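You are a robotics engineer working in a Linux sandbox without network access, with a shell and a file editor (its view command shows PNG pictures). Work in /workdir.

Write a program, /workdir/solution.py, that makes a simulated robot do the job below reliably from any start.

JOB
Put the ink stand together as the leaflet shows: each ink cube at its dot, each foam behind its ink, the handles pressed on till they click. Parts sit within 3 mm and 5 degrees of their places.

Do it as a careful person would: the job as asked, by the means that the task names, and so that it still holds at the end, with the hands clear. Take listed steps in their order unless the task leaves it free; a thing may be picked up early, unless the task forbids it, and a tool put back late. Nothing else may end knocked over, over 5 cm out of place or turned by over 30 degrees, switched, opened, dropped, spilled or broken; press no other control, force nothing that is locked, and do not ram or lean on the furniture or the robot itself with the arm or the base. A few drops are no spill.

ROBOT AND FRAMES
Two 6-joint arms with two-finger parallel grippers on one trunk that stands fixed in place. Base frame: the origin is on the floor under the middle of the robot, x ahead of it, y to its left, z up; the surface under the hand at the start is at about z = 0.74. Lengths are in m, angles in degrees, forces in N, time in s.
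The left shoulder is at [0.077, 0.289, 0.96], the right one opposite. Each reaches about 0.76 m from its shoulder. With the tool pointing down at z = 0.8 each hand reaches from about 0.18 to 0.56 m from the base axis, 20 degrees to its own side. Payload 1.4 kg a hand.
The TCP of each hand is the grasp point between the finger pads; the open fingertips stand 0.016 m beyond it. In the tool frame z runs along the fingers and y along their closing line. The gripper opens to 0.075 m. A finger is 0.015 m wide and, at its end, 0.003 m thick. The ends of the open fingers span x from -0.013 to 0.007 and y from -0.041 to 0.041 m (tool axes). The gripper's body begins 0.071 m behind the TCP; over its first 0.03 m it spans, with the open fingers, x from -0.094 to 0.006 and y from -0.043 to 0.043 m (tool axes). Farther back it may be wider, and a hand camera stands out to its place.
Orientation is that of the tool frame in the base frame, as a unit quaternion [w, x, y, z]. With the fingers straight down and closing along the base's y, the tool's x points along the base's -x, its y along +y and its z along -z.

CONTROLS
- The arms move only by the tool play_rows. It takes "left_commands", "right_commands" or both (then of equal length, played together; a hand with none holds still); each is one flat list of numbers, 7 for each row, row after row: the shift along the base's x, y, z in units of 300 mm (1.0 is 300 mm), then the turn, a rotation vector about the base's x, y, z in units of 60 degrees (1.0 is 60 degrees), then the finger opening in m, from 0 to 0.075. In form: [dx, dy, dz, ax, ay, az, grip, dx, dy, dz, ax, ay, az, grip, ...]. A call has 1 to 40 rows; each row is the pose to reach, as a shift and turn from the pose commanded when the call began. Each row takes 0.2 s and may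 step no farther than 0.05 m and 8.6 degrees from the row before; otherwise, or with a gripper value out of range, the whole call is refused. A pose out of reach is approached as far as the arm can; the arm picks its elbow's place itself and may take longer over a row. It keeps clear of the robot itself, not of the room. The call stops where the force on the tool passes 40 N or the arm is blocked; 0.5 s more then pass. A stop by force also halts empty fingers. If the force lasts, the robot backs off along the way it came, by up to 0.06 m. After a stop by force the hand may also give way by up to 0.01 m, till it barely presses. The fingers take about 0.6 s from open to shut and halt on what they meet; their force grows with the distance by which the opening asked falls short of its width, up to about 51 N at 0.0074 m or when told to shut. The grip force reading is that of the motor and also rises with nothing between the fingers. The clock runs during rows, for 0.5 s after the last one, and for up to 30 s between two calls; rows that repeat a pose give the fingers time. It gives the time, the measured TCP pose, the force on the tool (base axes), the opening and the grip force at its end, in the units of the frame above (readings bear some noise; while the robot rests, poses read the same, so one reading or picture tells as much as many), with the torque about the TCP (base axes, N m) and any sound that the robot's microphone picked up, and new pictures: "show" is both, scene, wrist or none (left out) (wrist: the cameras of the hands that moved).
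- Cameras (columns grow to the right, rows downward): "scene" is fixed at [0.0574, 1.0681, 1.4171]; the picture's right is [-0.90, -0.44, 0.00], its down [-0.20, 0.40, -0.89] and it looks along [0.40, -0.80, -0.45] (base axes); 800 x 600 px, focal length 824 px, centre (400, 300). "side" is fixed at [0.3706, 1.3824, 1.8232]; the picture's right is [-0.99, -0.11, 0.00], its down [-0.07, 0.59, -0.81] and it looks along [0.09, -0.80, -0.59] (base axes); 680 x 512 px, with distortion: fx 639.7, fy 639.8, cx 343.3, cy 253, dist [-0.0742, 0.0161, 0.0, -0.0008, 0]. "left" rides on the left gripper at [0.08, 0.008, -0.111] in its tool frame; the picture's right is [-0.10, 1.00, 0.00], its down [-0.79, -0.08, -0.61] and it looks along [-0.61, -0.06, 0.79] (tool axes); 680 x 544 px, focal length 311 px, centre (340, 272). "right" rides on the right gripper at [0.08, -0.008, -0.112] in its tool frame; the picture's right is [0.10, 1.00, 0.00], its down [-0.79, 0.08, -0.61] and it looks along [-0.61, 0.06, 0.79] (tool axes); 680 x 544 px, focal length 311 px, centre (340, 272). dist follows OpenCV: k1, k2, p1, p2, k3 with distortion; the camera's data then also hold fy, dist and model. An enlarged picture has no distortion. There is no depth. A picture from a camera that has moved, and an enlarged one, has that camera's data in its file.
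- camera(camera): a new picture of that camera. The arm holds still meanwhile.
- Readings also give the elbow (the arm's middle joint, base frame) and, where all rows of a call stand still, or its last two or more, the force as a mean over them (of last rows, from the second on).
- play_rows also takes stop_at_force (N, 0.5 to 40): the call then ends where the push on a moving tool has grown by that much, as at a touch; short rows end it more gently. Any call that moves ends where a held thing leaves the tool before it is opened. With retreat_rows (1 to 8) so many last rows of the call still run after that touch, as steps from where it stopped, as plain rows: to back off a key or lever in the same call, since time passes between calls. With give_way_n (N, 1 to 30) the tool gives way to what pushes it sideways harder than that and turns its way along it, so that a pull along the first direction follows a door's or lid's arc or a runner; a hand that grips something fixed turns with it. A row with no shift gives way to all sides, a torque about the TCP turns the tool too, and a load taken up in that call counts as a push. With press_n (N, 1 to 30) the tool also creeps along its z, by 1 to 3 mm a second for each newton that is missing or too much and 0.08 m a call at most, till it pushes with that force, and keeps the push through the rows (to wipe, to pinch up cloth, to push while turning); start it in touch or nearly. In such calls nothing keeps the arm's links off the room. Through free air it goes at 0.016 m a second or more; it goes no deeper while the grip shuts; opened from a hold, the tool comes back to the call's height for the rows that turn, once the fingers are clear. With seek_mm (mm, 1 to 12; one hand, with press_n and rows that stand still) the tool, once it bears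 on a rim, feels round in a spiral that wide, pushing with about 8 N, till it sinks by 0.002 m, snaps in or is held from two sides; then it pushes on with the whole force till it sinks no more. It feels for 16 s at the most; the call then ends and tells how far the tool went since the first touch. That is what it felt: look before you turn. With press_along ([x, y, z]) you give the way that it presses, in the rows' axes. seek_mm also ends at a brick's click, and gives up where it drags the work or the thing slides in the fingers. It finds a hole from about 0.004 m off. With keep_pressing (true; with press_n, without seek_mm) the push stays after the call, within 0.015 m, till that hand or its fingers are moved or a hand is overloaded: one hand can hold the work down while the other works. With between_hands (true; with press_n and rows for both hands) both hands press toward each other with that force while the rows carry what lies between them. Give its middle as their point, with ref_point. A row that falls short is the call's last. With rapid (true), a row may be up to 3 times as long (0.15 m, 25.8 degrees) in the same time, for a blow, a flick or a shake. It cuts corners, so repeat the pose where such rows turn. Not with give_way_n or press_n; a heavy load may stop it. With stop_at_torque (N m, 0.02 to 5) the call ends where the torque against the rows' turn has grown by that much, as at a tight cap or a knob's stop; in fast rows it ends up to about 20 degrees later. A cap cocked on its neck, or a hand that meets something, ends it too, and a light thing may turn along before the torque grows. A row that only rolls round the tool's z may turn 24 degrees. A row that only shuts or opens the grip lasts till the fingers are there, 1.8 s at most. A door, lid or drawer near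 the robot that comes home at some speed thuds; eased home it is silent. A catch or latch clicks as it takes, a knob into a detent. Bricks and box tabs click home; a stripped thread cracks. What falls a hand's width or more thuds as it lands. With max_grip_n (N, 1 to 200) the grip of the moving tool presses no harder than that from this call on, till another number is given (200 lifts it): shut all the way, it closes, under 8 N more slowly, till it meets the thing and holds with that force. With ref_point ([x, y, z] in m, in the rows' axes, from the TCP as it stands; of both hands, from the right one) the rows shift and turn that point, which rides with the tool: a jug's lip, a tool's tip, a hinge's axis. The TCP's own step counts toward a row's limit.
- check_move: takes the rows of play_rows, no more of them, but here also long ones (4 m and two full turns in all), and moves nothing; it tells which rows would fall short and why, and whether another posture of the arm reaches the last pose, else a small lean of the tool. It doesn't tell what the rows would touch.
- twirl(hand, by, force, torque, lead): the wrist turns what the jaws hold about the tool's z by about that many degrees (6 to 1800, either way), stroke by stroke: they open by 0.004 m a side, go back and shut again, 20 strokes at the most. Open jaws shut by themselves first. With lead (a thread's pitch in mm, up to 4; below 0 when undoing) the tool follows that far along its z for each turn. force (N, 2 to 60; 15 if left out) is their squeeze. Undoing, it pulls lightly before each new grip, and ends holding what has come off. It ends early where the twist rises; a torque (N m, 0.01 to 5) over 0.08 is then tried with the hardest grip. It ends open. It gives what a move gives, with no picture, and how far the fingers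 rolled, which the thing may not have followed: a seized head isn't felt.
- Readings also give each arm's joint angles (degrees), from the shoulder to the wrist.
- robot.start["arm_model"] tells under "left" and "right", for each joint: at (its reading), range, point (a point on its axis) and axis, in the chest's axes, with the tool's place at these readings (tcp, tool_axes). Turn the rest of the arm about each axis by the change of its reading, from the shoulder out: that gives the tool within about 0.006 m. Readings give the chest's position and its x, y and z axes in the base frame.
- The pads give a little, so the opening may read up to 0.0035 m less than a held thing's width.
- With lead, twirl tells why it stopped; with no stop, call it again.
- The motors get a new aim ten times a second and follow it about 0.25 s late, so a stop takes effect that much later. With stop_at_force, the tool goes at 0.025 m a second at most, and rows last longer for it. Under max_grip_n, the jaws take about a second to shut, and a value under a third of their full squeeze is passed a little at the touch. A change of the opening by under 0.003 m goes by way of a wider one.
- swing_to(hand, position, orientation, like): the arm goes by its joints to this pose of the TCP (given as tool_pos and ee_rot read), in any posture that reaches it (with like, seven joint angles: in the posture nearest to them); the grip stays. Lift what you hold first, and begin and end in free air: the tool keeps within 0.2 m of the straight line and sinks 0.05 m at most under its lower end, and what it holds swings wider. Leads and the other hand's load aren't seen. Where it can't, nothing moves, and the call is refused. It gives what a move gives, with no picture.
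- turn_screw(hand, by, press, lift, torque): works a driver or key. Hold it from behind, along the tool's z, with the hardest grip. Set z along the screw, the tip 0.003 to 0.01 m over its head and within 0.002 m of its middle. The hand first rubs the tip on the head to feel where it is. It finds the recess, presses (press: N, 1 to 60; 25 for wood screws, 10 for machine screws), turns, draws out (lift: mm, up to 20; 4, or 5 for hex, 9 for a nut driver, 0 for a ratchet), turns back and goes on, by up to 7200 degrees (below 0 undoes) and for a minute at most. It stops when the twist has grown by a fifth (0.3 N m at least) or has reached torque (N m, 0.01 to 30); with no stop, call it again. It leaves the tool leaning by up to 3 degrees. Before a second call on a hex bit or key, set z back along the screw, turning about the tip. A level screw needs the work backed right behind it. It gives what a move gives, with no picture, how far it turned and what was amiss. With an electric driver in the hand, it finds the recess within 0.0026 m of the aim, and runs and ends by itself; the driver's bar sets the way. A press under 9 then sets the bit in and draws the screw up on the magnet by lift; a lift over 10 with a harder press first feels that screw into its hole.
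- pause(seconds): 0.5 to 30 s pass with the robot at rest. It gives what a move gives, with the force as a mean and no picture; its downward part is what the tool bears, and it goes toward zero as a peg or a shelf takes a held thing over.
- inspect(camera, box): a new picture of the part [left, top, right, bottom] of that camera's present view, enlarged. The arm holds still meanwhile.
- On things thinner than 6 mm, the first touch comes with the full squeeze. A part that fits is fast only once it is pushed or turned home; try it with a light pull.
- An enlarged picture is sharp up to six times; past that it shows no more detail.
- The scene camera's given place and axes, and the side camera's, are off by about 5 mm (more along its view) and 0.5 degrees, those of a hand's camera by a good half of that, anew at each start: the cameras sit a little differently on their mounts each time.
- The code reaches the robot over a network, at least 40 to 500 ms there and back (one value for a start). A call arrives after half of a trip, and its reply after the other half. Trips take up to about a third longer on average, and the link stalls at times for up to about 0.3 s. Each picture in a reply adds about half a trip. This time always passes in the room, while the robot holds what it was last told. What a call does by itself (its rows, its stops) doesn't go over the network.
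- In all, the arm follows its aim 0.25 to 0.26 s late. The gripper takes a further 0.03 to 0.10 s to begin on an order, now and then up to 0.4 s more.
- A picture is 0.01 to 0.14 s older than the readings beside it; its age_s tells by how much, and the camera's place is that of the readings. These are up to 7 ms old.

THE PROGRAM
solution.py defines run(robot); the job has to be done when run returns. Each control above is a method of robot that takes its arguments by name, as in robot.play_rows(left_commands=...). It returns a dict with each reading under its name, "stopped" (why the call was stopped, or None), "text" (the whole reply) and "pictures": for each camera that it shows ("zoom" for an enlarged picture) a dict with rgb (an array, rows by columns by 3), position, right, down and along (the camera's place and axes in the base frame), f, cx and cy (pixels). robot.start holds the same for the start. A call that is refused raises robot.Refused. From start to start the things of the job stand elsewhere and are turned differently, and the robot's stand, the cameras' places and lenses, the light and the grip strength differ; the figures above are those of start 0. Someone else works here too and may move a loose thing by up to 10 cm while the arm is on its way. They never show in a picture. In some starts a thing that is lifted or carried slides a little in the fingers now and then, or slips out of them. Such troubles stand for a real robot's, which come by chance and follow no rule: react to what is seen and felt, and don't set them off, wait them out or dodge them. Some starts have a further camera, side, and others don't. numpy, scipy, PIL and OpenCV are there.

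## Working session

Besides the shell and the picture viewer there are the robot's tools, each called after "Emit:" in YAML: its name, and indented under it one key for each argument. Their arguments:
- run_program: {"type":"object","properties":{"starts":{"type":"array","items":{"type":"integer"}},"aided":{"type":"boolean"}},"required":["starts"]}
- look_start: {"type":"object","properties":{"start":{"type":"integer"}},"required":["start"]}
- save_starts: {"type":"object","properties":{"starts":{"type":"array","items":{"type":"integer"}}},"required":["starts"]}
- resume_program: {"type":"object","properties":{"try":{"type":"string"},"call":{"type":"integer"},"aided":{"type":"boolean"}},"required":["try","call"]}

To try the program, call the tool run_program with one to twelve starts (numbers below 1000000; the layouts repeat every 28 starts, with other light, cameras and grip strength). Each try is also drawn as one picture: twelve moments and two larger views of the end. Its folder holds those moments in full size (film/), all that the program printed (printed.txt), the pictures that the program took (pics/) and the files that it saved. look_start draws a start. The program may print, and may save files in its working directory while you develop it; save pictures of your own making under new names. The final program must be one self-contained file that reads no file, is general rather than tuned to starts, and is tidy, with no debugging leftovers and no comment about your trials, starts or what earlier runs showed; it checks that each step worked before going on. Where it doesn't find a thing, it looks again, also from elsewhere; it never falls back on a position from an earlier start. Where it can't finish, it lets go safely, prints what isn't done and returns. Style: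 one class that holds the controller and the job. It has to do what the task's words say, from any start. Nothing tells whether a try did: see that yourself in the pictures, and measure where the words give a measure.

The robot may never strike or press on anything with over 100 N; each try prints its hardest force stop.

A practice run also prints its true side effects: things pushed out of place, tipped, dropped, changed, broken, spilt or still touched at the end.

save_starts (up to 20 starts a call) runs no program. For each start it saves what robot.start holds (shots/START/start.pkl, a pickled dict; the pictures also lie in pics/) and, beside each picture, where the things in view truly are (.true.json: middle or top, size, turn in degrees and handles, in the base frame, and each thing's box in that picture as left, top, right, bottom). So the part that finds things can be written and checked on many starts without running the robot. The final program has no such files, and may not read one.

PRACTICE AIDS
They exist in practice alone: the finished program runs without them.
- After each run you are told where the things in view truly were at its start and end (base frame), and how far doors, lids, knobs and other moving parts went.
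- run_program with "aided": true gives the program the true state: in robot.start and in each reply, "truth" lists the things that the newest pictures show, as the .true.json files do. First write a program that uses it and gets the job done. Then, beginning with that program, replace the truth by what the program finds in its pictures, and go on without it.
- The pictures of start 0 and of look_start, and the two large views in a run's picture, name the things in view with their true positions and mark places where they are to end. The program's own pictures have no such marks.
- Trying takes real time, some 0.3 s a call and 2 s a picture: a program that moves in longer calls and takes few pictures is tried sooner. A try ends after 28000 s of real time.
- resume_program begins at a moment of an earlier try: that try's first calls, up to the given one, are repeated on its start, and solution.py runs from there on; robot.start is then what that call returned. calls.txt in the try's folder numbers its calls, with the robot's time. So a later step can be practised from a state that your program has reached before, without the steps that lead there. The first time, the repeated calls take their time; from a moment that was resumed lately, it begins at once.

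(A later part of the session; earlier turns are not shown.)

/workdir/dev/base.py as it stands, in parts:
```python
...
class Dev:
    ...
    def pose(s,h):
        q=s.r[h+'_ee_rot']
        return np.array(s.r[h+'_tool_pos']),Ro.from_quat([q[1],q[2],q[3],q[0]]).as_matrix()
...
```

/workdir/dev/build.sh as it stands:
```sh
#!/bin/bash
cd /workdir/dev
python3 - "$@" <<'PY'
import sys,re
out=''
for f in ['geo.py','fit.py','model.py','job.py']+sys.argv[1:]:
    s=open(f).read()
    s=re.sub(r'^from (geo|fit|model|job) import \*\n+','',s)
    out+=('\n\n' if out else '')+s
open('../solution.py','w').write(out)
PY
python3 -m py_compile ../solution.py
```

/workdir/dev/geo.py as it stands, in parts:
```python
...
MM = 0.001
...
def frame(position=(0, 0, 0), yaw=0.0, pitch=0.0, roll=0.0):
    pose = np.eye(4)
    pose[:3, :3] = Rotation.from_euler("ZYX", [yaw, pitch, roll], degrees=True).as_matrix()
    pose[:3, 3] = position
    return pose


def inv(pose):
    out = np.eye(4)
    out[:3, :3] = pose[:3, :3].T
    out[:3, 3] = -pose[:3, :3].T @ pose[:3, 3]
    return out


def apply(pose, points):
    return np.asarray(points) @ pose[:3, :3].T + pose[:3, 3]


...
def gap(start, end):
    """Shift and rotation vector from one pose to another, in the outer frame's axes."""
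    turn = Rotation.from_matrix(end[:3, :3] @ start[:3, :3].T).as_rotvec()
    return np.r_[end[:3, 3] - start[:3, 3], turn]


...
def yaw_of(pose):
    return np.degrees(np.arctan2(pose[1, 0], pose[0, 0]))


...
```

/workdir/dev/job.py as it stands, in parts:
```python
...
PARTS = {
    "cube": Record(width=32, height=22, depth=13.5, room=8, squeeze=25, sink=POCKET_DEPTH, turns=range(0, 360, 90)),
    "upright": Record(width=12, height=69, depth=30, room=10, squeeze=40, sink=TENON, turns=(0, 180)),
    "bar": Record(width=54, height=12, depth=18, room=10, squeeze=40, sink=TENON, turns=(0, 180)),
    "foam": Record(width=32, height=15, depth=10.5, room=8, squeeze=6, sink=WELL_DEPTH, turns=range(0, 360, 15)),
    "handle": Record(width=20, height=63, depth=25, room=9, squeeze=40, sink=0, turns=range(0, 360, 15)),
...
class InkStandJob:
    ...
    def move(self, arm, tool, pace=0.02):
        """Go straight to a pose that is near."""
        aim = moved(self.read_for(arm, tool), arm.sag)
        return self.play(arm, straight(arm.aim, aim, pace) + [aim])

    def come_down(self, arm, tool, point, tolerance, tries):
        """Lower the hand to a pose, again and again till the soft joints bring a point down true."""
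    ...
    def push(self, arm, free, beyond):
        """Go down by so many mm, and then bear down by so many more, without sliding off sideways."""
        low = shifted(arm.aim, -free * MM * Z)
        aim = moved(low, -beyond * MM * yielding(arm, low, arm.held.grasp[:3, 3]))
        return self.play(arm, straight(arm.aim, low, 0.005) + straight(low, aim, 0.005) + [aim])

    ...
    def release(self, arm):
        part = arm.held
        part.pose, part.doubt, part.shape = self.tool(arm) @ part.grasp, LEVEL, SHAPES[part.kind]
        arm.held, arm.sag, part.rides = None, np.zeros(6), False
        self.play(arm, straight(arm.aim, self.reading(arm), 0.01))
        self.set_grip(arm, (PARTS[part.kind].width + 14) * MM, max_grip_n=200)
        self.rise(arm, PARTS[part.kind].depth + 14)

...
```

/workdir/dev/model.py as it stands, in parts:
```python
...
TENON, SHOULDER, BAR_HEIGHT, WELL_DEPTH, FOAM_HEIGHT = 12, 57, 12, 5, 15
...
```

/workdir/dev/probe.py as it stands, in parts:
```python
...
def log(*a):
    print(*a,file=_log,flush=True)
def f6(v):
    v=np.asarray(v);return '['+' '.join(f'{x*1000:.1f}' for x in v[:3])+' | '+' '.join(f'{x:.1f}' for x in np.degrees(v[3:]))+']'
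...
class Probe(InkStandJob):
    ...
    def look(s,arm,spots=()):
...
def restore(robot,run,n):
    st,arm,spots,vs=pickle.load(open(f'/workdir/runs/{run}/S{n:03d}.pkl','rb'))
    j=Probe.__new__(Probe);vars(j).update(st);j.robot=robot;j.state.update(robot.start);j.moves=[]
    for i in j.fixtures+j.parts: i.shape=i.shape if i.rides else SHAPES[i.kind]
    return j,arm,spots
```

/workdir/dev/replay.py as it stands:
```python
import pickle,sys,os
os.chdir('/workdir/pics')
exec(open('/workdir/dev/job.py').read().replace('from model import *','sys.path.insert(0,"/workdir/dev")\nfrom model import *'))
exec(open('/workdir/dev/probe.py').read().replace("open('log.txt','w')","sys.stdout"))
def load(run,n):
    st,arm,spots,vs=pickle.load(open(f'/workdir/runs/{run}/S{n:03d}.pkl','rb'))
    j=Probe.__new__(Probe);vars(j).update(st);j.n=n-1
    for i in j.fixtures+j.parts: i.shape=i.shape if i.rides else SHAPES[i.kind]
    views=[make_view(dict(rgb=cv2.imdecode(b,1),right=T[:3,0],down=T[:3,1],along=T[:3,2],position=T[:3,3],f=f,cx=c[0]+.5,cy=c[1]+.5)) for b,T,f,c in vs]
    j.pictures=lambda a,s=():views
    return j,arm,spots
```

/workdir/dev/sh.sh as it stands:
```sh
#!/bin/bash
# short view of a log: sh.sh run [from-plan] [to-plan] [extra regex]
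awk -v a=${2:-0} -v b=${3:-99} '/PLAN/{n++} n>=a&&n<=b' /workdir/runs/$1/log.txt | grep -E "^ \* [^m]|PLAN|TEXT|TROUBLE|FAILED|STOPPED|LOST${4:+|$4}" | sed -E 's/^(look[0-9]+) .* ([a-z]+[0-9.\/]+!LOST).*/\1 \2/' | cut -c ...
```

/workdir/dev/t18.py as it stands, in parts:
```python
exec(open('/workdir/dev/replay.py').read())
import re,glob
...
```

```bash
cd /workdir/dev; for s in 1 2 3 10 14; do echo == $s; grep -E "PLAN|\* left|\* before" ../runs/017_start$s/log.txt | sed -E 's/PLAN (.)[a-z]* cost ([0-9.]+) lean (-?[0-9]+).*/; \1\3/; s/ \* left \[[^ ]+ [^ ]+ ([^ ]+).*/ \1/; s/ \* before.*/ b/' | tr -d '\n'; echo; done; cat > x5.py <<'E'
def run(robot):
    j,arm,spots=restore(robot,'014_start0',73)
    part=arm.held;part.rides=True
    foam=max((p for p in j.parts if p.kind=='foam'),key=lambda p:p.pose[1,3])
    for p in j.parts: p.placed=p is not part
    j.look(arm,spots)
    turn=frame(yaw=yaw_of(part.pose));c=foam.pose[:3,3].copy()
    for d in(9,7,5.5,4.5,3.5,2.5):
        target=lambda h:frame(c+(FOAM_HEIGHT+h)*MM*Z+d*MM*Y)@turn
        j.move(arm,target(9)@inv(part.grasp),.01);j.look(arm,spots)
        j.come_down(arm,target(4)@inv(part.grasp),part.grasp[:3,3],.6*MM,4)
        snap=False
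        for k in range(5):
            r=j.push(arm,0 if k else 4,4)
            if 'snap' in r['text']: snap=True;break
        j.look(arm,spots)
        print(d,snap,k,f6(gap(foam.pose,part.pose)),[(t['name'][:9],t['centre']) for t in j.truth if abs(t['centre'][1]-.11)<.02 and t['centre'][2]>.8] if isinstance(j.truth,list) else j.truth.keys())
        if snap: print(list(r));break
    j.release(arm)
E
./build.sh probe.py x5.py
```

```text
== 1
; r5 4.4; r15 0.3; r30 -0.0; l35 11.3 1.2; l10 0.6; l10 0.7; r35 0.5; r30 2.0; r20 2.4; r31 0.9; r40 b b b b b b b b; r35 b b b b b b b b
== 2
; r10 5.4; r20 3.9; r30 10.7 3.7; l42 -0.6; l10 0.8; l10 0.1; r40 3.0; r30 1.8; r25 1.3; r45 b; r35 b; r30 b b
== 3
; r5 1.7; r15 2.4; r30 0.1; l30 11.8 1.5; l5 1.3; l5 0.6; r40 3.4 1.6; r30 3.4 3.4 3.3 3.5 3.2; r25 1.1; r40 b; l15 b b b b b b b b; l15 b b b b b b b b
== 10
; r15 11.0 11.2 7.1 7.0 6.9 7.1 10.6 10.9; r25 4.2; r40 4.3; l30 2.5; l10 2.4; l0 0.0; r0 -0.9; l0 3.1; r35 5.7 5.7 5.3 5.6 5.5 5.6 5.6 5.5; r30 5.0 5.1 5.0 5.1 5.0 4.8 5.1 5.1; r50 b b b b b b b b; r40 b; r30 b
== 14
; r-0 0.6; r5 3.4; r20 0.9; l-0 1.6; r10 1.2; l15 2.1; l10 0.2; r30 2.3; r25 2.1; r15 3.9 3.9 3.9 4.1 4.0 4.2 4.1 4.0; r35 b; r25 b; r20 b b
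```

Emit:
resume_program:
  try: "014_start0"
  call: 333
  aided: true

```text
start 0: the program ran to its end; ended at 564 s after 80 calls; force stops 0; side effects: none; picture: runs/018_start0/film.png
truly, at the start (base frame, m): beech upright middle [0.49, 0.245, 0.785], turned -90.0 degrees; beech upright middle [0.49, 0.325, 0.785], turned -90.0 degrees; well bar middle [0.605, 0.277, 0.765], turned -90.0 degrees; mint green ink cube middle [0.47, -0.198, 0.76], turned -90.0 degrees; mint green blending foam middle [0.535, -0.266, 0.756], turned -90.0 degrees; teal ink cube middle [0.47, -0.266, 0.76], turned -90.0 degrees; teal blending foam middle [0.535, -0.13, 0.756], turned -90.0 degrees; blue ink cube middle [0.488, -0.122, 0.76], turned -89.0 degrees; blue blending foam middle [0.535, -0.198, 0.756], turned -90.0 degrees; beech handle middle [0.6, -0.13, 0.78], turned -90.0 degrees; beech handle middle [0.6, -0.198, 0.78], turned -90.0 degrees; beech handle middle [0.603, -0.253, 0.78], turned 138.0 degrees; ink stand base middle [0.492, 0.045, 0.76], turned -90.0 degrees; ink project board middle [0.565, 0.045, 0.751], turned -90.0 degrees
truly, at the end (base frame, m): beech upright middle [0.528, -0.056, 0.793], turned -90.0 degrees; beech upright middle [0.527, 0.147, 0.793], turned -90.0 degrees; well bar middle [0.527, 0.046, 0.822], turned -90.0 degrees; mint green ink cube middle [0.461, 0.105, 0.772], turned -90.0 degrees; mint green blending foam middle [0.528, 0.107, 0.83], turned -44.0 degrees; teal ink cube middle [0.46, 0.045, 0.772], turned -90.0 degrees; teal blending foam middle [0.528, 0.047, 0.83], turned -96.0 degrees; blue ink cube middle [0.46, -0.015, 0.772], turned -90.0 degrees; blue blending foam middle [0.529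, -0.014, 0.83], turned -82.0 degrees; beech handle middle [0.528, 0.107, 0.87], turned -67.0 degrees; beech handle middle [0.6, -0.198, 0.78], turned -90.0 degrees; beech handle middle [0.603, -0.253, 0.78], turned 138.0 degrees; ink stand base middle [0.492, 0.045, 0.76], turned -90.0 degrees; ink project board middle [0.565, 0.045, 0.751], turned -90.0 degrees; ink stand leaflet middle [0.855, 0.17, 0.873], turned -90.0 degrees; teal tea towel middle [0.507, 0.557, 0.749], its own corners [[0.405, 0.679, 0.741], [0.416, 0.435, 0.741], [0.596, 0.432, 0.742], [0.607, 0.677, 0.741]], 53% lying open
9 False 4 [0.9 13.3 14.7 | 0.4 -0.5 -30.1] [('mint gree', [0.528, 0.106, 0.83]), ('beech han', [0.526, 0.117, 0.869])]
7 False 4 [3.0 9.1 14.6 | 0.3 -0.3 -29.9] [('mint gree', [0.528, 0.106, 0.83]), ('beech han', [0.528, 0.112, 0.869])]
5.5 False 4 [2.4 8.1 14.5 | 0.1 -0.3 -30.2] [('mint gree', [0.528, 0.106, 0.83]), ('beech han', [0.528, 0.112, 0.869])]
4.5 False 4 [1.9 7.9 14.7 | 0.5 -0.4 -29.7] [('mint gree', [0.528, 0.106, 0.83]), ('beech han', [0.527, 0.111, 0.869])]
3.5 False 4 [1.1 3.8 14.3 | 0.4 -0.3 -30.0] [('mint gree', [0.529, 0.106, 0.83]), ('beech han', [0.527, 0.108, 0.869])]
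2.5 False 4 [1.5 0.8 14.4 | 0.1 -0.6 -30.0] [('mint gree', [0.528, 0.107, 0.83]), ('beech han', [0.527, 0.107, 0.87])]
```

```bash
cd /workdir/dev; grep -B3 -A2 "heard" ../runs/018_start0/log.txt | cut -c1-150; W=150 ./sh.sh 017_start10 1 1 "held|truth cube|play" | sed -E 's/ dq .* op / op /' | sed -n '6,13p;24,60p' | grep -v "n=[357] "
```

```text
     held handle [0.0 0.0 -0.1 | -0.2 0.3 -0.1] (527.1 95.6 838.1 | 22.8 -0.3 0.4)
     truth foam est-true [-2.7 -0.8  1.3] tilt 0 0.3
     truth handle est-true [0.2 0.7 0.6] tilt 1 0.5
   TEXT 398 heard: snap
  play#398 t=545.5 r n=6 read 522.1 99.7 893.9 lag [-0.6 -0.7 -5.5 | 0.0 0.2 0.1] dq -0.07 -0.09 1.35 -1.15 -0.25 -0.04 op 19.2 F [5.5, 6.3, 0.3] 
look85 #400 r cpu=0.3 surprise [-0.4 -0.3 -1.4 | -0.1 0.1 0.1] boa1.00/74 bas0.57/13 sto0.89/173 foa0.61/46 foa1.00/21 foa0.95/50 han0.91/102 bar0.71/
  play#16 t=39.8 r n=2 read 464.1 -65.9 785.9 lag [0.7 0.1 3.0 | 0.3 0.1 0.2] op 47.9 F [0.0, 0.5, 1.3] 
  play#20 t=46.1 r n=1 read 462.2 -68.1 774.6 lag [0.1 -0.6 1.9 | 0.0 -0.1 -0.2] op 31.3 F [1.9, 1.8, -0.2] {'max_g
  play#21 t=47.3 r n=2 read 462.0 -67.9 774.4 lag [-0.1 -0.4 1.7 | 0.0 -0.1 -0.2] op 31.3 F [-0.3, -0.8, 1.0] 
     held cube [0.0 0.1 -0.5 | -0.1 0.7 0.2] (467.4 -103.0 770.2 | -1.0 1.2 -0.3)
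     truth cube est-true [-0.7 -0.1  0.2] tilt 1 1.3
     truth cube est-true [-0.6  0.1  1. ] tilt 1 0.4
 * left [-0.7 2.1 11.0 | -0.1 0.3 0.3]
     held cube [0.3 0.0 -0.3 | 0.1 0.2 0.2] (459.6 15.1 771.4 | -0.6 0.8 -0.2)
     truth cube est-true [-1.4 -0.2  1.4] tilt 0 0.9
  play#40 t=71.3 r n=6 read 450.0 50.9 798.4 lag [-2.1 0.2 -1.4 | 0.1 0.2 -0.2] op 31.3 F [0.7, 0.5, -0.1] 
     held cube [-0.1 -0.1 -0.1 | 0.2 -0.5 -0.1] (463.0 15.6 772.2 | -0.5 -1.0 0.2)
     truth cube est-true [-1.3  0.1  1.2] tilt 2 1.0
 * left [0.9 1.1 11.2 | 0.2 -1.0 0.0]
     held cube [-0.6 0.0 0.7 | 0.1 -0.4 0.1] (465.1 15.4 781.1 | -0.5 -0.9 0.2)
     truth cube est-true [-0.3  0.   1.1] tilt 1 0.9
     held cube [-0.0 -0.0 0.1 | 0.1 0.0 0.1] (462.0 14.1 768.0 | -0.5 0.0 -0.0)
     truth cube est-true [-1.2 -0.3  1.1] tilt 1 0.0
 * left [-0.2 -0.3 7.1 | -0.0 0.0 -0.0]
     held cube [0.0 0.1 0.2 | -0.2 0.5 0.3] (461.0 13.7 768.8 | -0.7 0.7 0.2)
     truth cube est-true [-1.1  0.3  0.8] tilt 1 0.7
     held cube [0.0 0.0 -0.1 | -0.1 0.0 0.0] (461.9 13.9 768.0 | -0.5 0.2 0.1)
     truth cube est-true [-0.2 -0.6  1. ] tilt 1 0.3
 * left [-0.3 -0.5 7.0 | 0.1 0.2 0.0]
     held cube [0.2 0.1 -0.3 | -0.2 0.1 -0.2] (460.7 13.2 771.3 | -0.3 0.6 0.0)
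     truth cube est-true [-1.4 -0.1  1.3] tilt 0 0.6
     held cube [-0.3 0.0 0.3 | -0.0 -0.2 0.0] (462.1 14.3 767.9 | -0.3 -0.0 0.4)
     truth cube est-true [-0.1 -0.2  0.9] tilt 1 0.4
```

```bash
cd /workdir/runs; python3 - <<'E'
import re,glob
import numpy as np
for f in sorted(glob.glob('01[67]*/log.txt')):
    L=open(f).read().split('\n')
    for i,l in enumerate(L):
        m=re.match(r' +held (\w+) \[(.*)\|(.*)\]',l)
        if m and m[1]!='foam':
            d=np.array(m[2].split(),float);r=np.array(m[3].split(),float)
            if np.abs(d).max()>2 or np.abs(r).max()>3:
                lk=[x for x in L[:i] if x.startswith('look')][-1].split()[0]
                print(f[:-8],lk,m[1],d,r,[x.strip()[6:] for x in L[i+1:i+5] if 'truth '+m[1] in x][:1])
    print(f[:-8],[l[:80] for l in L if 'STOPPED' in l or ('TEXT' in l and 'snap' not in l)][:4])
E
```

```text
016_start1 []
016_start13 []
016_start5 []
016_start8 look43 upright [ 0.7 -0.2 -2.4] [ 0.1  0.1 -0.8] ['upright est-true [-1.2 -0.   1.6] tilt 1 1.4']
016_start8 []
017_start1 look43 bar [ 0.1  0.5 -2.5] [-5.1  0.2  1. ] ['bar est-true [-0.   0.1  0.5] tilt 5 5.4']
017_start1 []
017_start10 []
017_start14 look27 upright [ 0.6  0.4 -2.1] [ 0.  -0.1  0.2] ['upright est-true [-0.4 -0.   1.9] tilt 1 0.4']
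017_start14 []
017_start2 look21 cube [-0.2 -0.5 -0.9] [ 1.2 -4.4  0.9] ['cube est-true [-0.9 -0.7  1.3] tilt 1 4.2']
017_start2 look28 upright [-2.6  0.8  8.8] [-1.3 -1.8  0.8] ['upright est-true [ 2.2 -0.3 -1.2] tilt 1 2.6']
017_start2 look31 upright [ 2.2  0.1 -1.1] [0.1 1.9 0. ] ['upright est-true [ 0.2 -0.4 -1.1] tilt 2 1.4']
017_start2 []
017_start3 []
017_start4 look12 cube [ 2.5 -0.  -0.2] [0.5 1.  0.6] ['cube est-true [-0.1 -0.3  0.3] tilt 1 1.7']
017_start4 []
```

```bash
cd /workdir/dev; W=170 ./sh.sh 017_start2 4 4 "held|truth upr|play|^look" | sed -E 's/ dq .* op / op /' | head -34
```

```text
PLAN left cost 2.56 lean 42 roll 2 turn 0 (30.9 -1.2 46.4 | 180.0 -41.6 178.3)
  play#107 t=173.3 r n=31 read 271.5 -329.5 949.2 lag [1.5 0.4 -0.8 | -0.2 0.0 -0.2] op 46.4 F [1.7, 0.0, 0.4] 
  play#108 t=177.5 l n=16 read 478.8 243.5 852.4 lag [0.7 -0.1 1.8 | -0.1 -0.2 -0.0] op 32.6 F [-0.8, 0.7, 0.6] 
look26 #110 l cpu=1.2 surprise [-4.4 1.3 2.2 | 0.5 -0.1 -0.0] boa0.99/64 bas0.93/116 sto0.90/206 bar0.85/313 cub0.71/37 upr0.78/67 upr0.80/164
     truth upright est-true [-4.   0.4  4.4] tilt 0 1.4
  play#111 t=181.2 l n=3 read 480.2 243.7 840.2 lag [0.7 -0.6 2.0 | -0.2 -0.1 0.2] op 32.6 F [5.1, 1.1, 0.0] 
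  play#112 t=182.9 l n=4 read 480.1 244.1 812.1 lag [0.6 -0.1 0.8 | 0.0 -0.3 0.2] op 32.6 F [2.4, 0.2, 0.7] 
look27 #113 l cpu=0.2 surprise [0.4 -0.1 0.2 | 0.0 0.1 0.0] boa0.53/51 bas0.95/114 sto0.95/141 bar0.90/112 cub0.67/27 upr0.72/64 upr0.67/57
  play#114 t=185.5 l n=5 read 479.7 245.0 803.3 lag [0.6 0.7 1.3 | 0.1 -0.3 0.2] op 32.6 F [3.5, -1.3, -0.8] 
  play#115 t=187.4 l n=1 read 478.7 243.9 801.9 lag [-0.4 -0.4 -0.1 | -0.0 -0.2 -0.0] op 11.5 F [-0.9, 0.0, 0.0] {'max_grip_n': 40}
  play#116 t=188.7 l n=2 read 478.7 244.1 802.0 lag [-0.4 -0.2 -0.0 | -0.1 -0.2 -0.1] op 11.5 F [0.9, -0.1, 0.0] 
  play#117 t=190.6 l n=5 read 475.8 243.9 823.7 lag [-2.2 0.3 -5.0 | 0.2 0.6 -0.0] op 11.5 F [0.3, -0.6, -0.8] 
look28 #119 l cpu=0.5 surprise [-0.3 -0.5 -0.2 | 0.1 -0.1 -0.1] boa0.92/72 bas0.91/137 sto0.94/221 bar0.86/304 cub0.71/39 upr0.72/65 upr0.88/101
     held upright [-2.6 0.8 8.8 | -1.3 -1.8 0.8] (500.4 221.6 771.3 | -0.9 -2.3 1.2)
     truth upright est-true [ 2.2 -0.3 -1.2] tilt 1 2.6
  play#120 t=196.4 l n=17 read 516.0 -53.0 845.1 lag [0.2 1.1 -0.1 | -0.2 0.1 -0.3] op 11.5 F [-1.1, 1.8, -0.5] 
look29 #122 l cpu=0.4 surprise [2.1 1.2 -2.7 | 0.3 0.6 0.2] boa1.00/59 bas0.82/134 bar0.96/60 cub0.82/36 cub0.95/20 foa0.88/10 foa0.86/44 foa0.76/27 han0.93/37 han0.94/36
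     held upright [0.2 -0.0 -0.2 | 0.0 0.4 -0.1] (535.7 -77.9 785.6 | -0.7 0.9 0.0)
     truth upright est-true [ 3.  -0.4 -0.9] tilt 4 0.9
  play#123 t=199.2 l n=3 read 513.1 -54.7 835.7 lag [-0.8 1.7 -2.4 | -0.0 0.6 -0.0] op 11.5 F [0.1, -0.8, 0.7] 
look30 #125 l cpu=0.2 surprise [-0.3 0.3 0.0 | 0.1 -0.0 -0.1] boa1.00/62 bas0.85/128 bar0.92/58 cub0.82/58 cub1.00/41 foa0.85/10 foa0.84/47 foa0.79/27 han0.95/38 han0.94/
     held upright [0.1 0.0 -0.2 | 0.0 0.2 0.1] (532.7 -79.0 776.4 | -0.5 0.7 0.1)
     truth upright est-true [ 1.6 -0.6 -1.1] tilt 3 0.7
  play#126 t=202.3 l n=5 read 515.0 -56.1 836.0 lag [0.5 0.7 2.6 | -0.3 0.1 -0.1] op 11.5 F [0.4, 0.8, 0.3] 
  play#127 t=204.2 l n=5 read 513.8 -56.2 832.2 lag [-0.1 0.6 1.5 | -0.4 0.3 0.0] op 11.5 F [-1.0, 0.5, 0.1] 
  play#128 t=206.4 l n=7 read 515.8 -57.0 817.3 lag [3.1 -0.6 4.0 | -0.3 -0.7 0.2] op 11.5 F [-6.8, 7.1, 1.5] 
look31 #130 l cpu=0.3 surprise [0.7 0.2 0.7 | -0.1 -0.2 0.1] boa0.86/63 bas0.87/137 bar0.93/49 cub0.87/76 cub0.77/35 foa0.89/48 foa0.79/28 han0.94/39 han0.91/37 han0.98/9
     held upright [2.2 0.1 -1.1 | 0.1 1.9 0.0] (535.0 -81.0 758.4 | -0.1 1.4 -0.1)
     truth upright est-true [ 0.2 -0.4 -1.1] tilt 2 1.4
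 * left [0.3 -0.5 -0.6 | -0.1 1.3 0.2]
  play#131 t=208.8 l n=1 read 517.1 -56.8 817.4 lag [1.3 0.2 0.1 | -0.0 -0.3 0.1] op 11.5 F [-0.9, 2.0, -0.3] 
  play#132 t=210.0 l n=1 read 517.1 -56.9 817.4 lag [1.3 0.1 0.1 | -0.1 -0.4 0.1] op 26.6 F [-0.1, -0.8, 0.6] {'max_grip_n': 200}
  play#133 t=212.3 l n=7 read 517.2 -55.6 857.0 lag [0.1 0.8 -4.4 | 0.3 0.4 -0.0] op 26.6 F [3.5, -4.8, -0.5] 
look32 #135 l cpu=0.3 surprise [-1.1 -0.7 -1.0 | 0.1 0.2 -0.0] boa1.00/51 bas0.93/109 bar0.98/63 cub0.84/16 foa0.93/9 foa0.85/47 foa0.82/28 han0.92/37 han0.94/36 han0.96/
```

```bash
cd /workdir/dev; cat > t19.py <<'E'
exec(open('/workdir/dev/replay.py').read().replace('sys.stdout','open(os.devnull,"w")'))
import glob,collections
np.set_printoptions(precision=2,suppress=True,linewidth=170)
R=collections.defaultdict(list)
for d in sorted(glob.glob('/workdir/runs/01[67]*')):
    run=d.split('/')[-1];fs=sorted(glob.glob(d+'/S*.pkl'))
    for a,b in zip(fs[2:90],fs[3:]):
        st,arm,spots,_=pickle.load(open(a,'rb'));s2=pickle.load(open(b,'rb'))[0]
        if not spots: continue
        if arm.held: k=[i for i,p in enumerate(st['parts']) if p is arm.held][0];w='held'
        else:
            c=np.mean([s[0] for s in spots],0)
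            k=int(np.argmin([np.linalg.norm(apply(p.pose,PARTS[p.kind].height/2*MM*Z)-c) for p in st['parts']]));w='seat' if spots[0][1]>.046 else 'pick'
        p=s2['parts'][k]
        R[p.kind,w].append((p.support,p.seen,run[2]+run[9:],a[-7:-4]))
for k in sorted(R):
    v=sorted(R[k]);print(k,len(v),np.percentile([x[0] for x in v],[10,50,90]),[f'{x[0]:.2f}/{x[1]:.0f}@{x[2]}.{x[3]}' for x in v[:5]])
E
python3 t19.py
```

```text
Traceback (most recent call last):
  File "/workdir/dev/t19.py", line 1, in <module>
    exec(open('/workdir/dev/replay.py').read().replace('sys.stdout','open(os.devnull,"w")'))
    ~~~~^^^^^^^^^^^^^^^^^^^^^^^^^^^^^^^^^^^^^^^^^^^^^^^^^^^^^^^^^^^^^^^^^^^^^^^^^^^^^^^^^^^^
  File "<string>", line 4
    exec(open('/workdir/dev/probe.py').read().replace("open('log.txt','w')","open(os.devnull,"w")"))
                                                                            ^^^^^^^^^^^^^^^^^^^
SyntaxError: invalid syntax. Perhaps you forgot a comma?
```

```bash
cd /workdir/dev; ls -la; wc -l geo.py fit.py model.py job.py probe.py; cat build.sh; cat geo.py
```

```text
total 324
drwxr-xr-x 2 agent agent  4096 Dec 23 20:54 .
drwxr-xr-x 8 agent agent  4096 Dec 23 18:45 ..
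-rw-r--r-- 1 agent agent  4142 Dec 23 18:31 ba.pkl
-rw-r--r-- 1 agent agent  3206 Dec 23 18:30 ba.py
-rw-r--r-- 1 agent agent  1943 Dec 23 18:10 base.py
-rwxr-xr-x 1 agent agent   329 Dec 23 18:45 build.sh
-rw-r--r-- 1 agent agent  3719 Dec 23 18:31 cams15.pkl
-rw-r--r-- 1 agent agent  1563 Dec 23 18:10 e1.py
-rw-r--r-- 1 agent agent  1960 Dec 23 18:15 e2.py
-rw-r--r-- 1 agent agent  1914 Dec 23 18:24 e3.py
-rw-r--r-- 1 agent agent 17130 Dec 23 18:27 err_006_start2.pkl
-rw-r--r-- 1 agent agent 17130 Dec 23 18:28 err_006_start7.pkl
-rw-r--r-- 1 agent agent 10354 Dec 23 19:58 fit.py
-rw-r--r-- 1 agent agent 12672 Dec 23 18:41 geo.py
-rw-r--r-- 1 agent agent 35466 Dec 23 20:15 job.py
-rw-r--r-- 1 agent agent 31931 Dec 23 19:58 job_v1.py
-rw-r--r-- 1 agent agent  2190 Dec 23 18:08 kin.py
-rw-r--r-- 1 agent agent  4788 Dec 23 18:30 kit.py
-rw-r--r-- 1 agent agent  1245 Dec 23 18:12 m1.py
-rw-r--r-- 1 agent agent 10624 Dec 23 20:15 model.py
-rw-r--r-- 1 agent agent   504 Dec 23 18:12 mont.py
-rw-r--r-- 1 agent agent  5174 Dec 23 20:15 probe.py
-rw-r--r-- 1 agent agent   705 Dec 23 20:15 replay.py
-rwxr-xr-x 1 agent agent   313 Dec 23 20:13 sh.sh
-rw-r--r-- 1 agent agent   304 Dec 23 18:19 t1.py
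-rw-r--r-- 1 agent agent   636 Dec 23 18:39 t10.py
-rw-r--r-- 1 agent agent   936 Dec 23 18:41 t11.py
-rw-r--r-- 1 agent agent   647 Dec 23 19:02 t12.py
-rw-r--r-- 1 agent agent   796 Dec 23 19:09 t13.py
-rw-r--r-- 1 agent agent  1016 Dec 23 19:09 t14.py
-rw-r--r-- 1 agent agent   601 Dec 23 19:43 t15.py
-rw-r--r-- 1 agent agent   596 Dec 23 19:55 t16.py
-rw-r--r-- 1 agent agent   843 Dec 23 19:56 t17.py
-rw-r--r-- 1 agent agent  1337 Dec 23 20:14 t18.py
-rw-r--r-- 1 agent agent  1023 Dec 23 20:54 t19.py
-rw-r--r-- 1 agent agent   702 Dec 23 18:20 t2.py
-rw-r--r-- 1 agent agent  1216 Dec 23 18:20 t3.py
-rw-r--r-- 1 agent agent   799 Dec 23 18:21 t4.py
-rw-r--r-- 1 agent agent  1608 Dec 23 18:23 t5.py
-rw-r--r-- 1 agent agent   694 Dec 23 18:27 t6.py
-rw-r--r-- 1 agent agent  1804 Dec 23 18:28 t7.py
-rw-r--r-- 1 agent agent  1902 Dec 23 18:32 t8.py
-rw-r--r-- 1 agent agent   680 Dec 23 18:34 t9.py
-rw-r--r-- 1 agent agent   135 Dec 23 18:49 x1.py
-rw-r--r-- 1 agent agent   997 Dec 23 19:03 x2.py
-rw-r--r-- 1 agent agent   112 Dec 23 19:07 x3.py
-rw-r--r-- 1 agent agent  1721 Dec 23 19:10 x4.py
-rw-r--r-- 1 agent agent   974 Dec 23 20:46 x5.py
  295 geo.py
  208 fit.py
  216 model.py
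  667 job.py
   72 probe.py
 1458 total
#!/bin/bash
cd /workdir/dev
python3 - "$@" <<'PY'
import sys,re
out=''
for f in ['geo.py','fit.py','model.py','job.py']+sys.argv[1:]:
    s=open(f).read()
    s=re.sub(r'^from (geo|fit|model|job) import \*\n+','',s)
    out+=('\n\n' if out else '')+s
open('../solution.py','w').write(out)
PY
python3 -m py_compile ../solution.py
import itertools
from types import SimpleNamespace as Record

import cv2
import numpy as np
from scipy.optimize import least_squares
from scipy.spatial import ConvexHull
from scipy.spatial.transform import Rotation

MM = 0.001
X, Y, Z = np.eye(3)


# ---------------------------------------------------------------- poses (4 x 4)

def frame(position=(0, 0, 0), yaw=0.0, pitch=0.0, roll=0.0):
    pose = np.eye(4)
    pose[:3, :3] = Rotation.from_euler("ZYX", [yaw, pitch, roll], degrees=True).as_matrix()
    pose[:3, 3] = position
    return pose


def inv(pose):
    out = np.eye(4)
    out[:3, :3] = pose[:3, :3].T
    out[:3, 3] = -pose[:3, :3].T @ pose[:3, 3]
    return out


def apply(pose, points):
    return np.asarray(points) @ pose[:3, :3].T + pose[:3, 3]


def shifted(pose, shift):
    out = pose.copy()
    out[:3, 3] += shift
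    return out


def step_pose(step):
    """Pose from a shift and a rotation vector."""
    pose = np.eye(4)
    pose[:3, :3] = Rotation.from_rotvec(step[3:]).as_matrix()
    pose[:3, 3] = step[:3]
    return pose


def pose_step(pose):
    return np.r_[pose[:3, 3], Rotation.from_matrix(pose[:3, :3]).as_rotvec()]


def gap(start, end):
    """Shift and rotation vector from one pose to another, in the outer frame's axes."""
    turn = Rotation.from_matrix(end[:3, :3] @ start[:3, :3].T).as_rotvec()
    return np.r_[end[:3, 3] - start[:3, 3], turn]


def moved(pose, step):
    """The pose after a shift and a turn about its own origin, in the outer frame's axes."""
    out = shifted(pose, step[:3])
    out[:3, :3] = Rotation.from_rotvec(step[3:]).as_matrix() @ pose[:3, :3]
    return out


def yaw_of(pose):
    return np.degrees(np.arctan2(pose[1, 0], pose[0, 0]))


def tilt_of(pose):
    return np.degrees(np.arccos(np.clip(pose[2, 2], -1, 1)))


def unit(vectors):
    return vectors / (np.linalg.norm(vectors, axis=-1, keepdims=True) + 1e-12)


def spread(shift_mm, turn_deg):
    """Standard deviations of a pose, from millimetres and degrees."""
    return np.r_[np.broadcast_to(shift_mm, 3) * MM, np.radians(np.broadcast_to(turn_deg, 3))]


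# ---------------------------------------------------------------- shapes (given in mm)
# A shape has edge samples, samples of its turned sides, and convex solids.
# Edge row: point, tangent, normals of both faces, rounding radius, length, tone.
# Side row: radius, height, radial and upward normal, length, tone.
# Tone: +1 where the shape is darker than what is seen beside it, -1 lighter, 0 either.

def edge_rows(points, tangents, first, second, radius, length, tone):
    rows = np.zeros((len(points), 15))
    rows[:, 0:3], rows[:, 3:6] = np.asarray(points) * MM, tangents
    rows[:, 6:9], rows[:, 9:12] = first, second
    rows[:, 12:] = radius * MM, length * MM, tone
    return rows


def line(start, end, first, second, radius=0.0, tone=0, pitch=3.0):
    start, end = np.array(start, float), np.array(end, float)
    length = np.linalg.norm(end - start)
    count = max(2, round(length / pitch))
    part = (np.arange(count)[:, None] + 0.5) / count
    return edge_rows(start + part * (end - start), unit(end - start), first, second,
                     radius, length / count, tone)


def circle(centre, radius, first, second, tone=0, pitch=2.5):
    """A level circle; the faces' normals are given as (radial, upward)."""
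    count = round(2 * np.pi * radius / pitch)
    angle = 2 * np.pi * np.arange(count) / count
    out = np.c_[np.cos(angle), np.sin(angle), np.zeros(count)]
    return edge_rows(np.array(centre) + radius * out, np.cross(Z, out), first[0] * out + first[1] * Z,
                     second[0] * out + second[1] * Z, 0, pitch / 2, tone)


def solid(points):
    points = np.array(points, float) * MM
    planes = np.unique(ConvexHull(points).equations.round(9), axis=0)
    return Record(points=points, planes=planes)


def shape(edges=(), sides=(), solids=()):
    return Record(edges=np.vstack([np.zeros((0, 15)), *edges]),
                  sides=np.vstack([np.zeros((0, 6)), *sides]), solids=list(solids))


def joined(*shapes):
    return shape([s.edges for s in shapes], [s.sides for s in shapes],
                 [piece for s in shapes for piece in s.solids])


def block(centre, size, radius=0.0, tone=0, pitch=3.0):
    centre, half, axes = np.array(centre, float), np.array(size) / 2, np.eye(3)
    edges = []
    for along, (a, b) in enumerate([(1, 2), (0, 2), (0, 1)]):
        for sign_a, sign_b in itertools.product((-1, 1), repeat=2):
            first, second = sign_a * axes[a], sign_b * axes[b]
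            middle = centre + (first + second) * (half - radius)
            reach = axes[along] * (half - radius - 0.5)
            edges.append(line(middle - reach, middle + reach, first, second, radius, tone, pitch))
    corners = centre + np.array(list(itertools.product((-1, 1), repeat=3))) * half
    return shape(edges, solids=[solid(corners)])


def square_rim(centre, half_x, half_y):
    """The mouth of a rectangular hole in a level face."""
    edges = []
    for out, along, half, reach in ((X, Y, half_x, half_y), (Y, X, half_y, half_x)):
        for sign in (-1, 1):
            middle = np.array(centre) + sign * half * out
            edges.append(line(middle - (reach - 0.7) * along, middle + (reach - 0.7) * along,
                              Z, -sign * out, tone=-1, pitch=2.0))
    return shape(edges)


def turned(profile, pieces, sharp=(), tone=0):
    """A body of revolution from (radius, height) points; pieces are its convex runs."""
    profile = np.array(profile, float)
    run = np.diff(profile, axis=0)
    normals = np.vstack([(0, -1), unit(run)[:, ::-1] * (1, -1), (0, 1)])
    edges, sides = [], []
    for i, (radius, height) in enumerate(profile):
        below, above = normals[i], normals[i + 1]
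        if below[0] * above[1] - below[1] * above[0] > 0:
            ring = circle((0, 0, height), radius, below, above, tone)
            ring[:, 12] = 0 if i in sharp else 0.01 * MM
            edges.append(ring)
    for start, way, normal in zip(profile, run, normals[1:]):
        length = np.linalg.norm(way)
        count = max(1, round(length / 2.0))
        for part in (np.arange(count) + 0.5) / count:
            sides.append([*(start + part * way) * MM, *normal, length / count * MM, tone])
    angle = np.linspace(0, 2 * np.pi, 12, endpoint=False)
    solids = [solid([(r * np.cos(a), r * np.sin(a), h) for r, h in profile[first:last + 1] for a in angle])
              for first, last in pieces]
    return shape(edges, sides, solids)


def outline(form, eye):
    """Points, tangents, outward ways, lengths and tones of the lines that show from eye."""
    e = form.edges
    sight = unit(eye - e[:, :3])
    first, second = (np.sum(e[:, k:k + 3] * sight, 1) > 0.02 for k in (6, 9))
    bulge = e[:, 6:9] + e[:, 9:12]
    out = unit(np.cross(e[:, 3:6], sight))
    crease = first & second
    # Across a crease, "outward" is the way to the steeper of the two faces.
    steep = np.where(np.abs(e[:, 8:9]) < np.abs(e[:, 11:12]), e[:, 6:9], e[:, 9:12])
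    out *= np.sign(np.sum(out * np.where(crease[:, None], steep, bulge), 1, keepdims=True) + 1e-9)
    keep = (first ^ second) | (crease & (e[:, 12] == 0))
    tone = np.where(crease & (e[:, 14] > 0), 0, e[:, 14])
    parts = [np.c_[e[:, :3] + e[:, 12:13] * out, e[:, 3:6], out, e[:, 13], tone][keep]]
    radius, height, radial, upward, length, tone = form.sides.T
    cosine = (radial * radius - upward * (eye[2] - height)) / (radial * np.hypot(*eye[:2]) + 1e-12)
    for sign in (-1, 1):
        angle = np.arctan2(eye[1], eye[0]) + sign * np.arccos(np.clip(cosine, -1, 1))
        c, s = np.cos(angle), np.sin(angle)
        parts.append(np.c_[radius * c, radius * s, height, -upward * c, -upward * s, radial,
                           radial * c, radial * s, upward, length, tone][np.abs(cosine) < 0.9])
    return np.vstack(parts)


def hidden(points, eye, planes, margin):
    """Which points lie behind or in a convex solid grown by margin, as seen from eye."""
    at_eye = planes[:, :3] @ eye + planes[:, 3] - margin
    slope = (points - eye) @ planes[:, :3].T
    with np.errstate(divide="ignore", invalid="ignore"):
        cross = -at_eye / slope
    enter = np.where(slope < 0, cross, 0).max(1)
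    leave = np.where(slope > 0, cross, 1).min(1)
    return np.maximum(enter, 0) < np.minimum(leave, 1)


# ---------------------------------------------------------------- pictures

def project(view, camera, points):
    local = apply(inv(camera), points)
    return local[..., :2] / np.maximum(local[..., 2:], 1e-3) * view.f + view.centre


def ray_hit(view, camera, pixels, height):
    """Where the rays through these pixels meet a level plane."""
    pixels = np.atleast_2d(pixels)
    rays = np.c_[(pixels - view.centre) / view.f, np.ones(len(pixels))] @ camera[:3, :3].T
    return camera[:3, 3] + rays * ((height - camera[2, 3]) / np.minimum(rays[:, 2], -1e-3))[:, None]


def make_view(picture):
    camera = np.eye(4)
    axes = np.array([picture["right"], picture["down"], picture["along"]], float).T
    camera[:3, :3] = Rotation.from_matrix(axes).as_matrix()
    camera[:3, 3] = picture["position"]
    rgb = np.ascontiguousarray(picture["rgb"])
    return Record(rgb=rgb, smooth=cv2.GaussianBlur(rgb.astype(np.float32), (0, 0), 0.8), told=camera,
                  f=float(picture["f"]), centre=np.array([picture["cx"], picture["cy"]]) - 0.5, maps={})


def sample(image, pixels):
    """Bilinear values of an image at an array (n, m, 2) of pixels."""
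    pixels = pixels.astype(np.float32)
    chunks = [cv2.remap(image, pixels[i:i + 30000, :, 0], pixels[i:i + 30000, :, 1], cv2.INTER_LINEAR,
                        borderMode=cv2.BORDER_REPLICATE) for i in range(0, len(pixels), 30000)]
    return np.concatenate(chunks)


def visible_lines(camera, bodies, others):
    """The unhidden outline samples of bodies, in the outer frame, each with its body's index."""
    rows = []
    for index, body in enumerate(bodies):
        part = outline(body.shape, apply(inv(body.pose), camera[:3, 3]))
        turn = body.pose[:3, :3].T
        rows.append(np.c_[apply(body.pose, part[:, :3]), part[:, 3:6] @ turn, part[:, 6:9] @ turn,
                          part[:, 9:], np.full(len(part), index)])
    rows = np.vstack(rows)
    rows = rows[apply(inv(camera), rows[:, :3])[:, 2] > 0.03]
    lifted = rows[:, :3] + 0.7 * MM * unit(camera[:3, 3] - rows[:, :3])
    seen = np.ones(len(rows), bool)
    for index, body in enumerate([*bodies, *others]):
        back = inv(body.pose)
        points, eye = apply(back, lifted), apply(back, camera[:3, 3])
        own = rows[:, 11] == index
        for piece in body.shape.solids:
            if own.any():
                seen[own] &= ~hidden(points[own], eye, piece.planes, -0.9 * MM)
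            test = seen & ~own
            seen[test] &= ~hidden(points[test], eye, piece.planes, body.blind)
    return rows[seen]


def image_lines(view, camera, rows, border=4):
    """The samples that fall in a view, with their pixels and image directions."""
    pixel = project(view, camera, rows[:, :3])
    along = project(view, camera, rows[:, :3] + rows[:, 3:6] * rows[:, 9:10]) - pixel
    length = np.linalg.norm(along, axis=1)
    normal = unit(along)[:, ::-1] * (1, -1)
    outward = project(view, camera, rows[:, :3] + 0.1 * MM * rows[:, 6:9]) - pixel
    normal *= np.sign(np.sum(normal * outward, 1, keepdims=True) + 1e-12)
    size = np.array(view.rgb.shape[1::-1])
    keep = np.all((pixel > border) & (pixel < size - 1 - border), 1) & (length > 0.3)
    return rows[keep], pixel[keep], normal[keep], length[keep]


def edge_offsets(view, pixel, normal, length, tone, reach):
    """The three strongest edges within reach pixels along each normal: offsets and strengths."""
    steps = np.arange(-reach - 2, reach + 3)
    across = pixel[:, None] + steps[None, :, None] * normal[:, None]
    along = (normal[:, ::-1] * (1, -1) * np.clip(length / 3, 0.5, 4)[:, None])[:, None]
    profile = sum(sample(view.smooth, across + k * along) for k in (-1, -0.5, 0, 0.5, 1)) / 5
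    slope = (profile[:, 2:] - profile[:, :-2]) / 2
    power = np.linalg.norm(slope, axis=2)
    left, middle, right = power[:, :-2], power[:, 1:-1], power[:, 2:]
    strength = middle / (profile[:, 2:-2].mean(2) + 25)
    strength *= np.where(tone[:, None] * slope[:, 1:-1].sum(2) < 0, 0.25, 1)
    strength *= (middle > left) & (middle >= right)
    offset = steps[2:-2] + 0.5 * (left - right) / np.minimum(left - 2 * middle + right, -1e-6)
    best = np.argsort(-strength, axis=1)[:, :3]
    return np.take_along_axis(offset, best, 1), np.take_along_axis(strength, best, 1)
```

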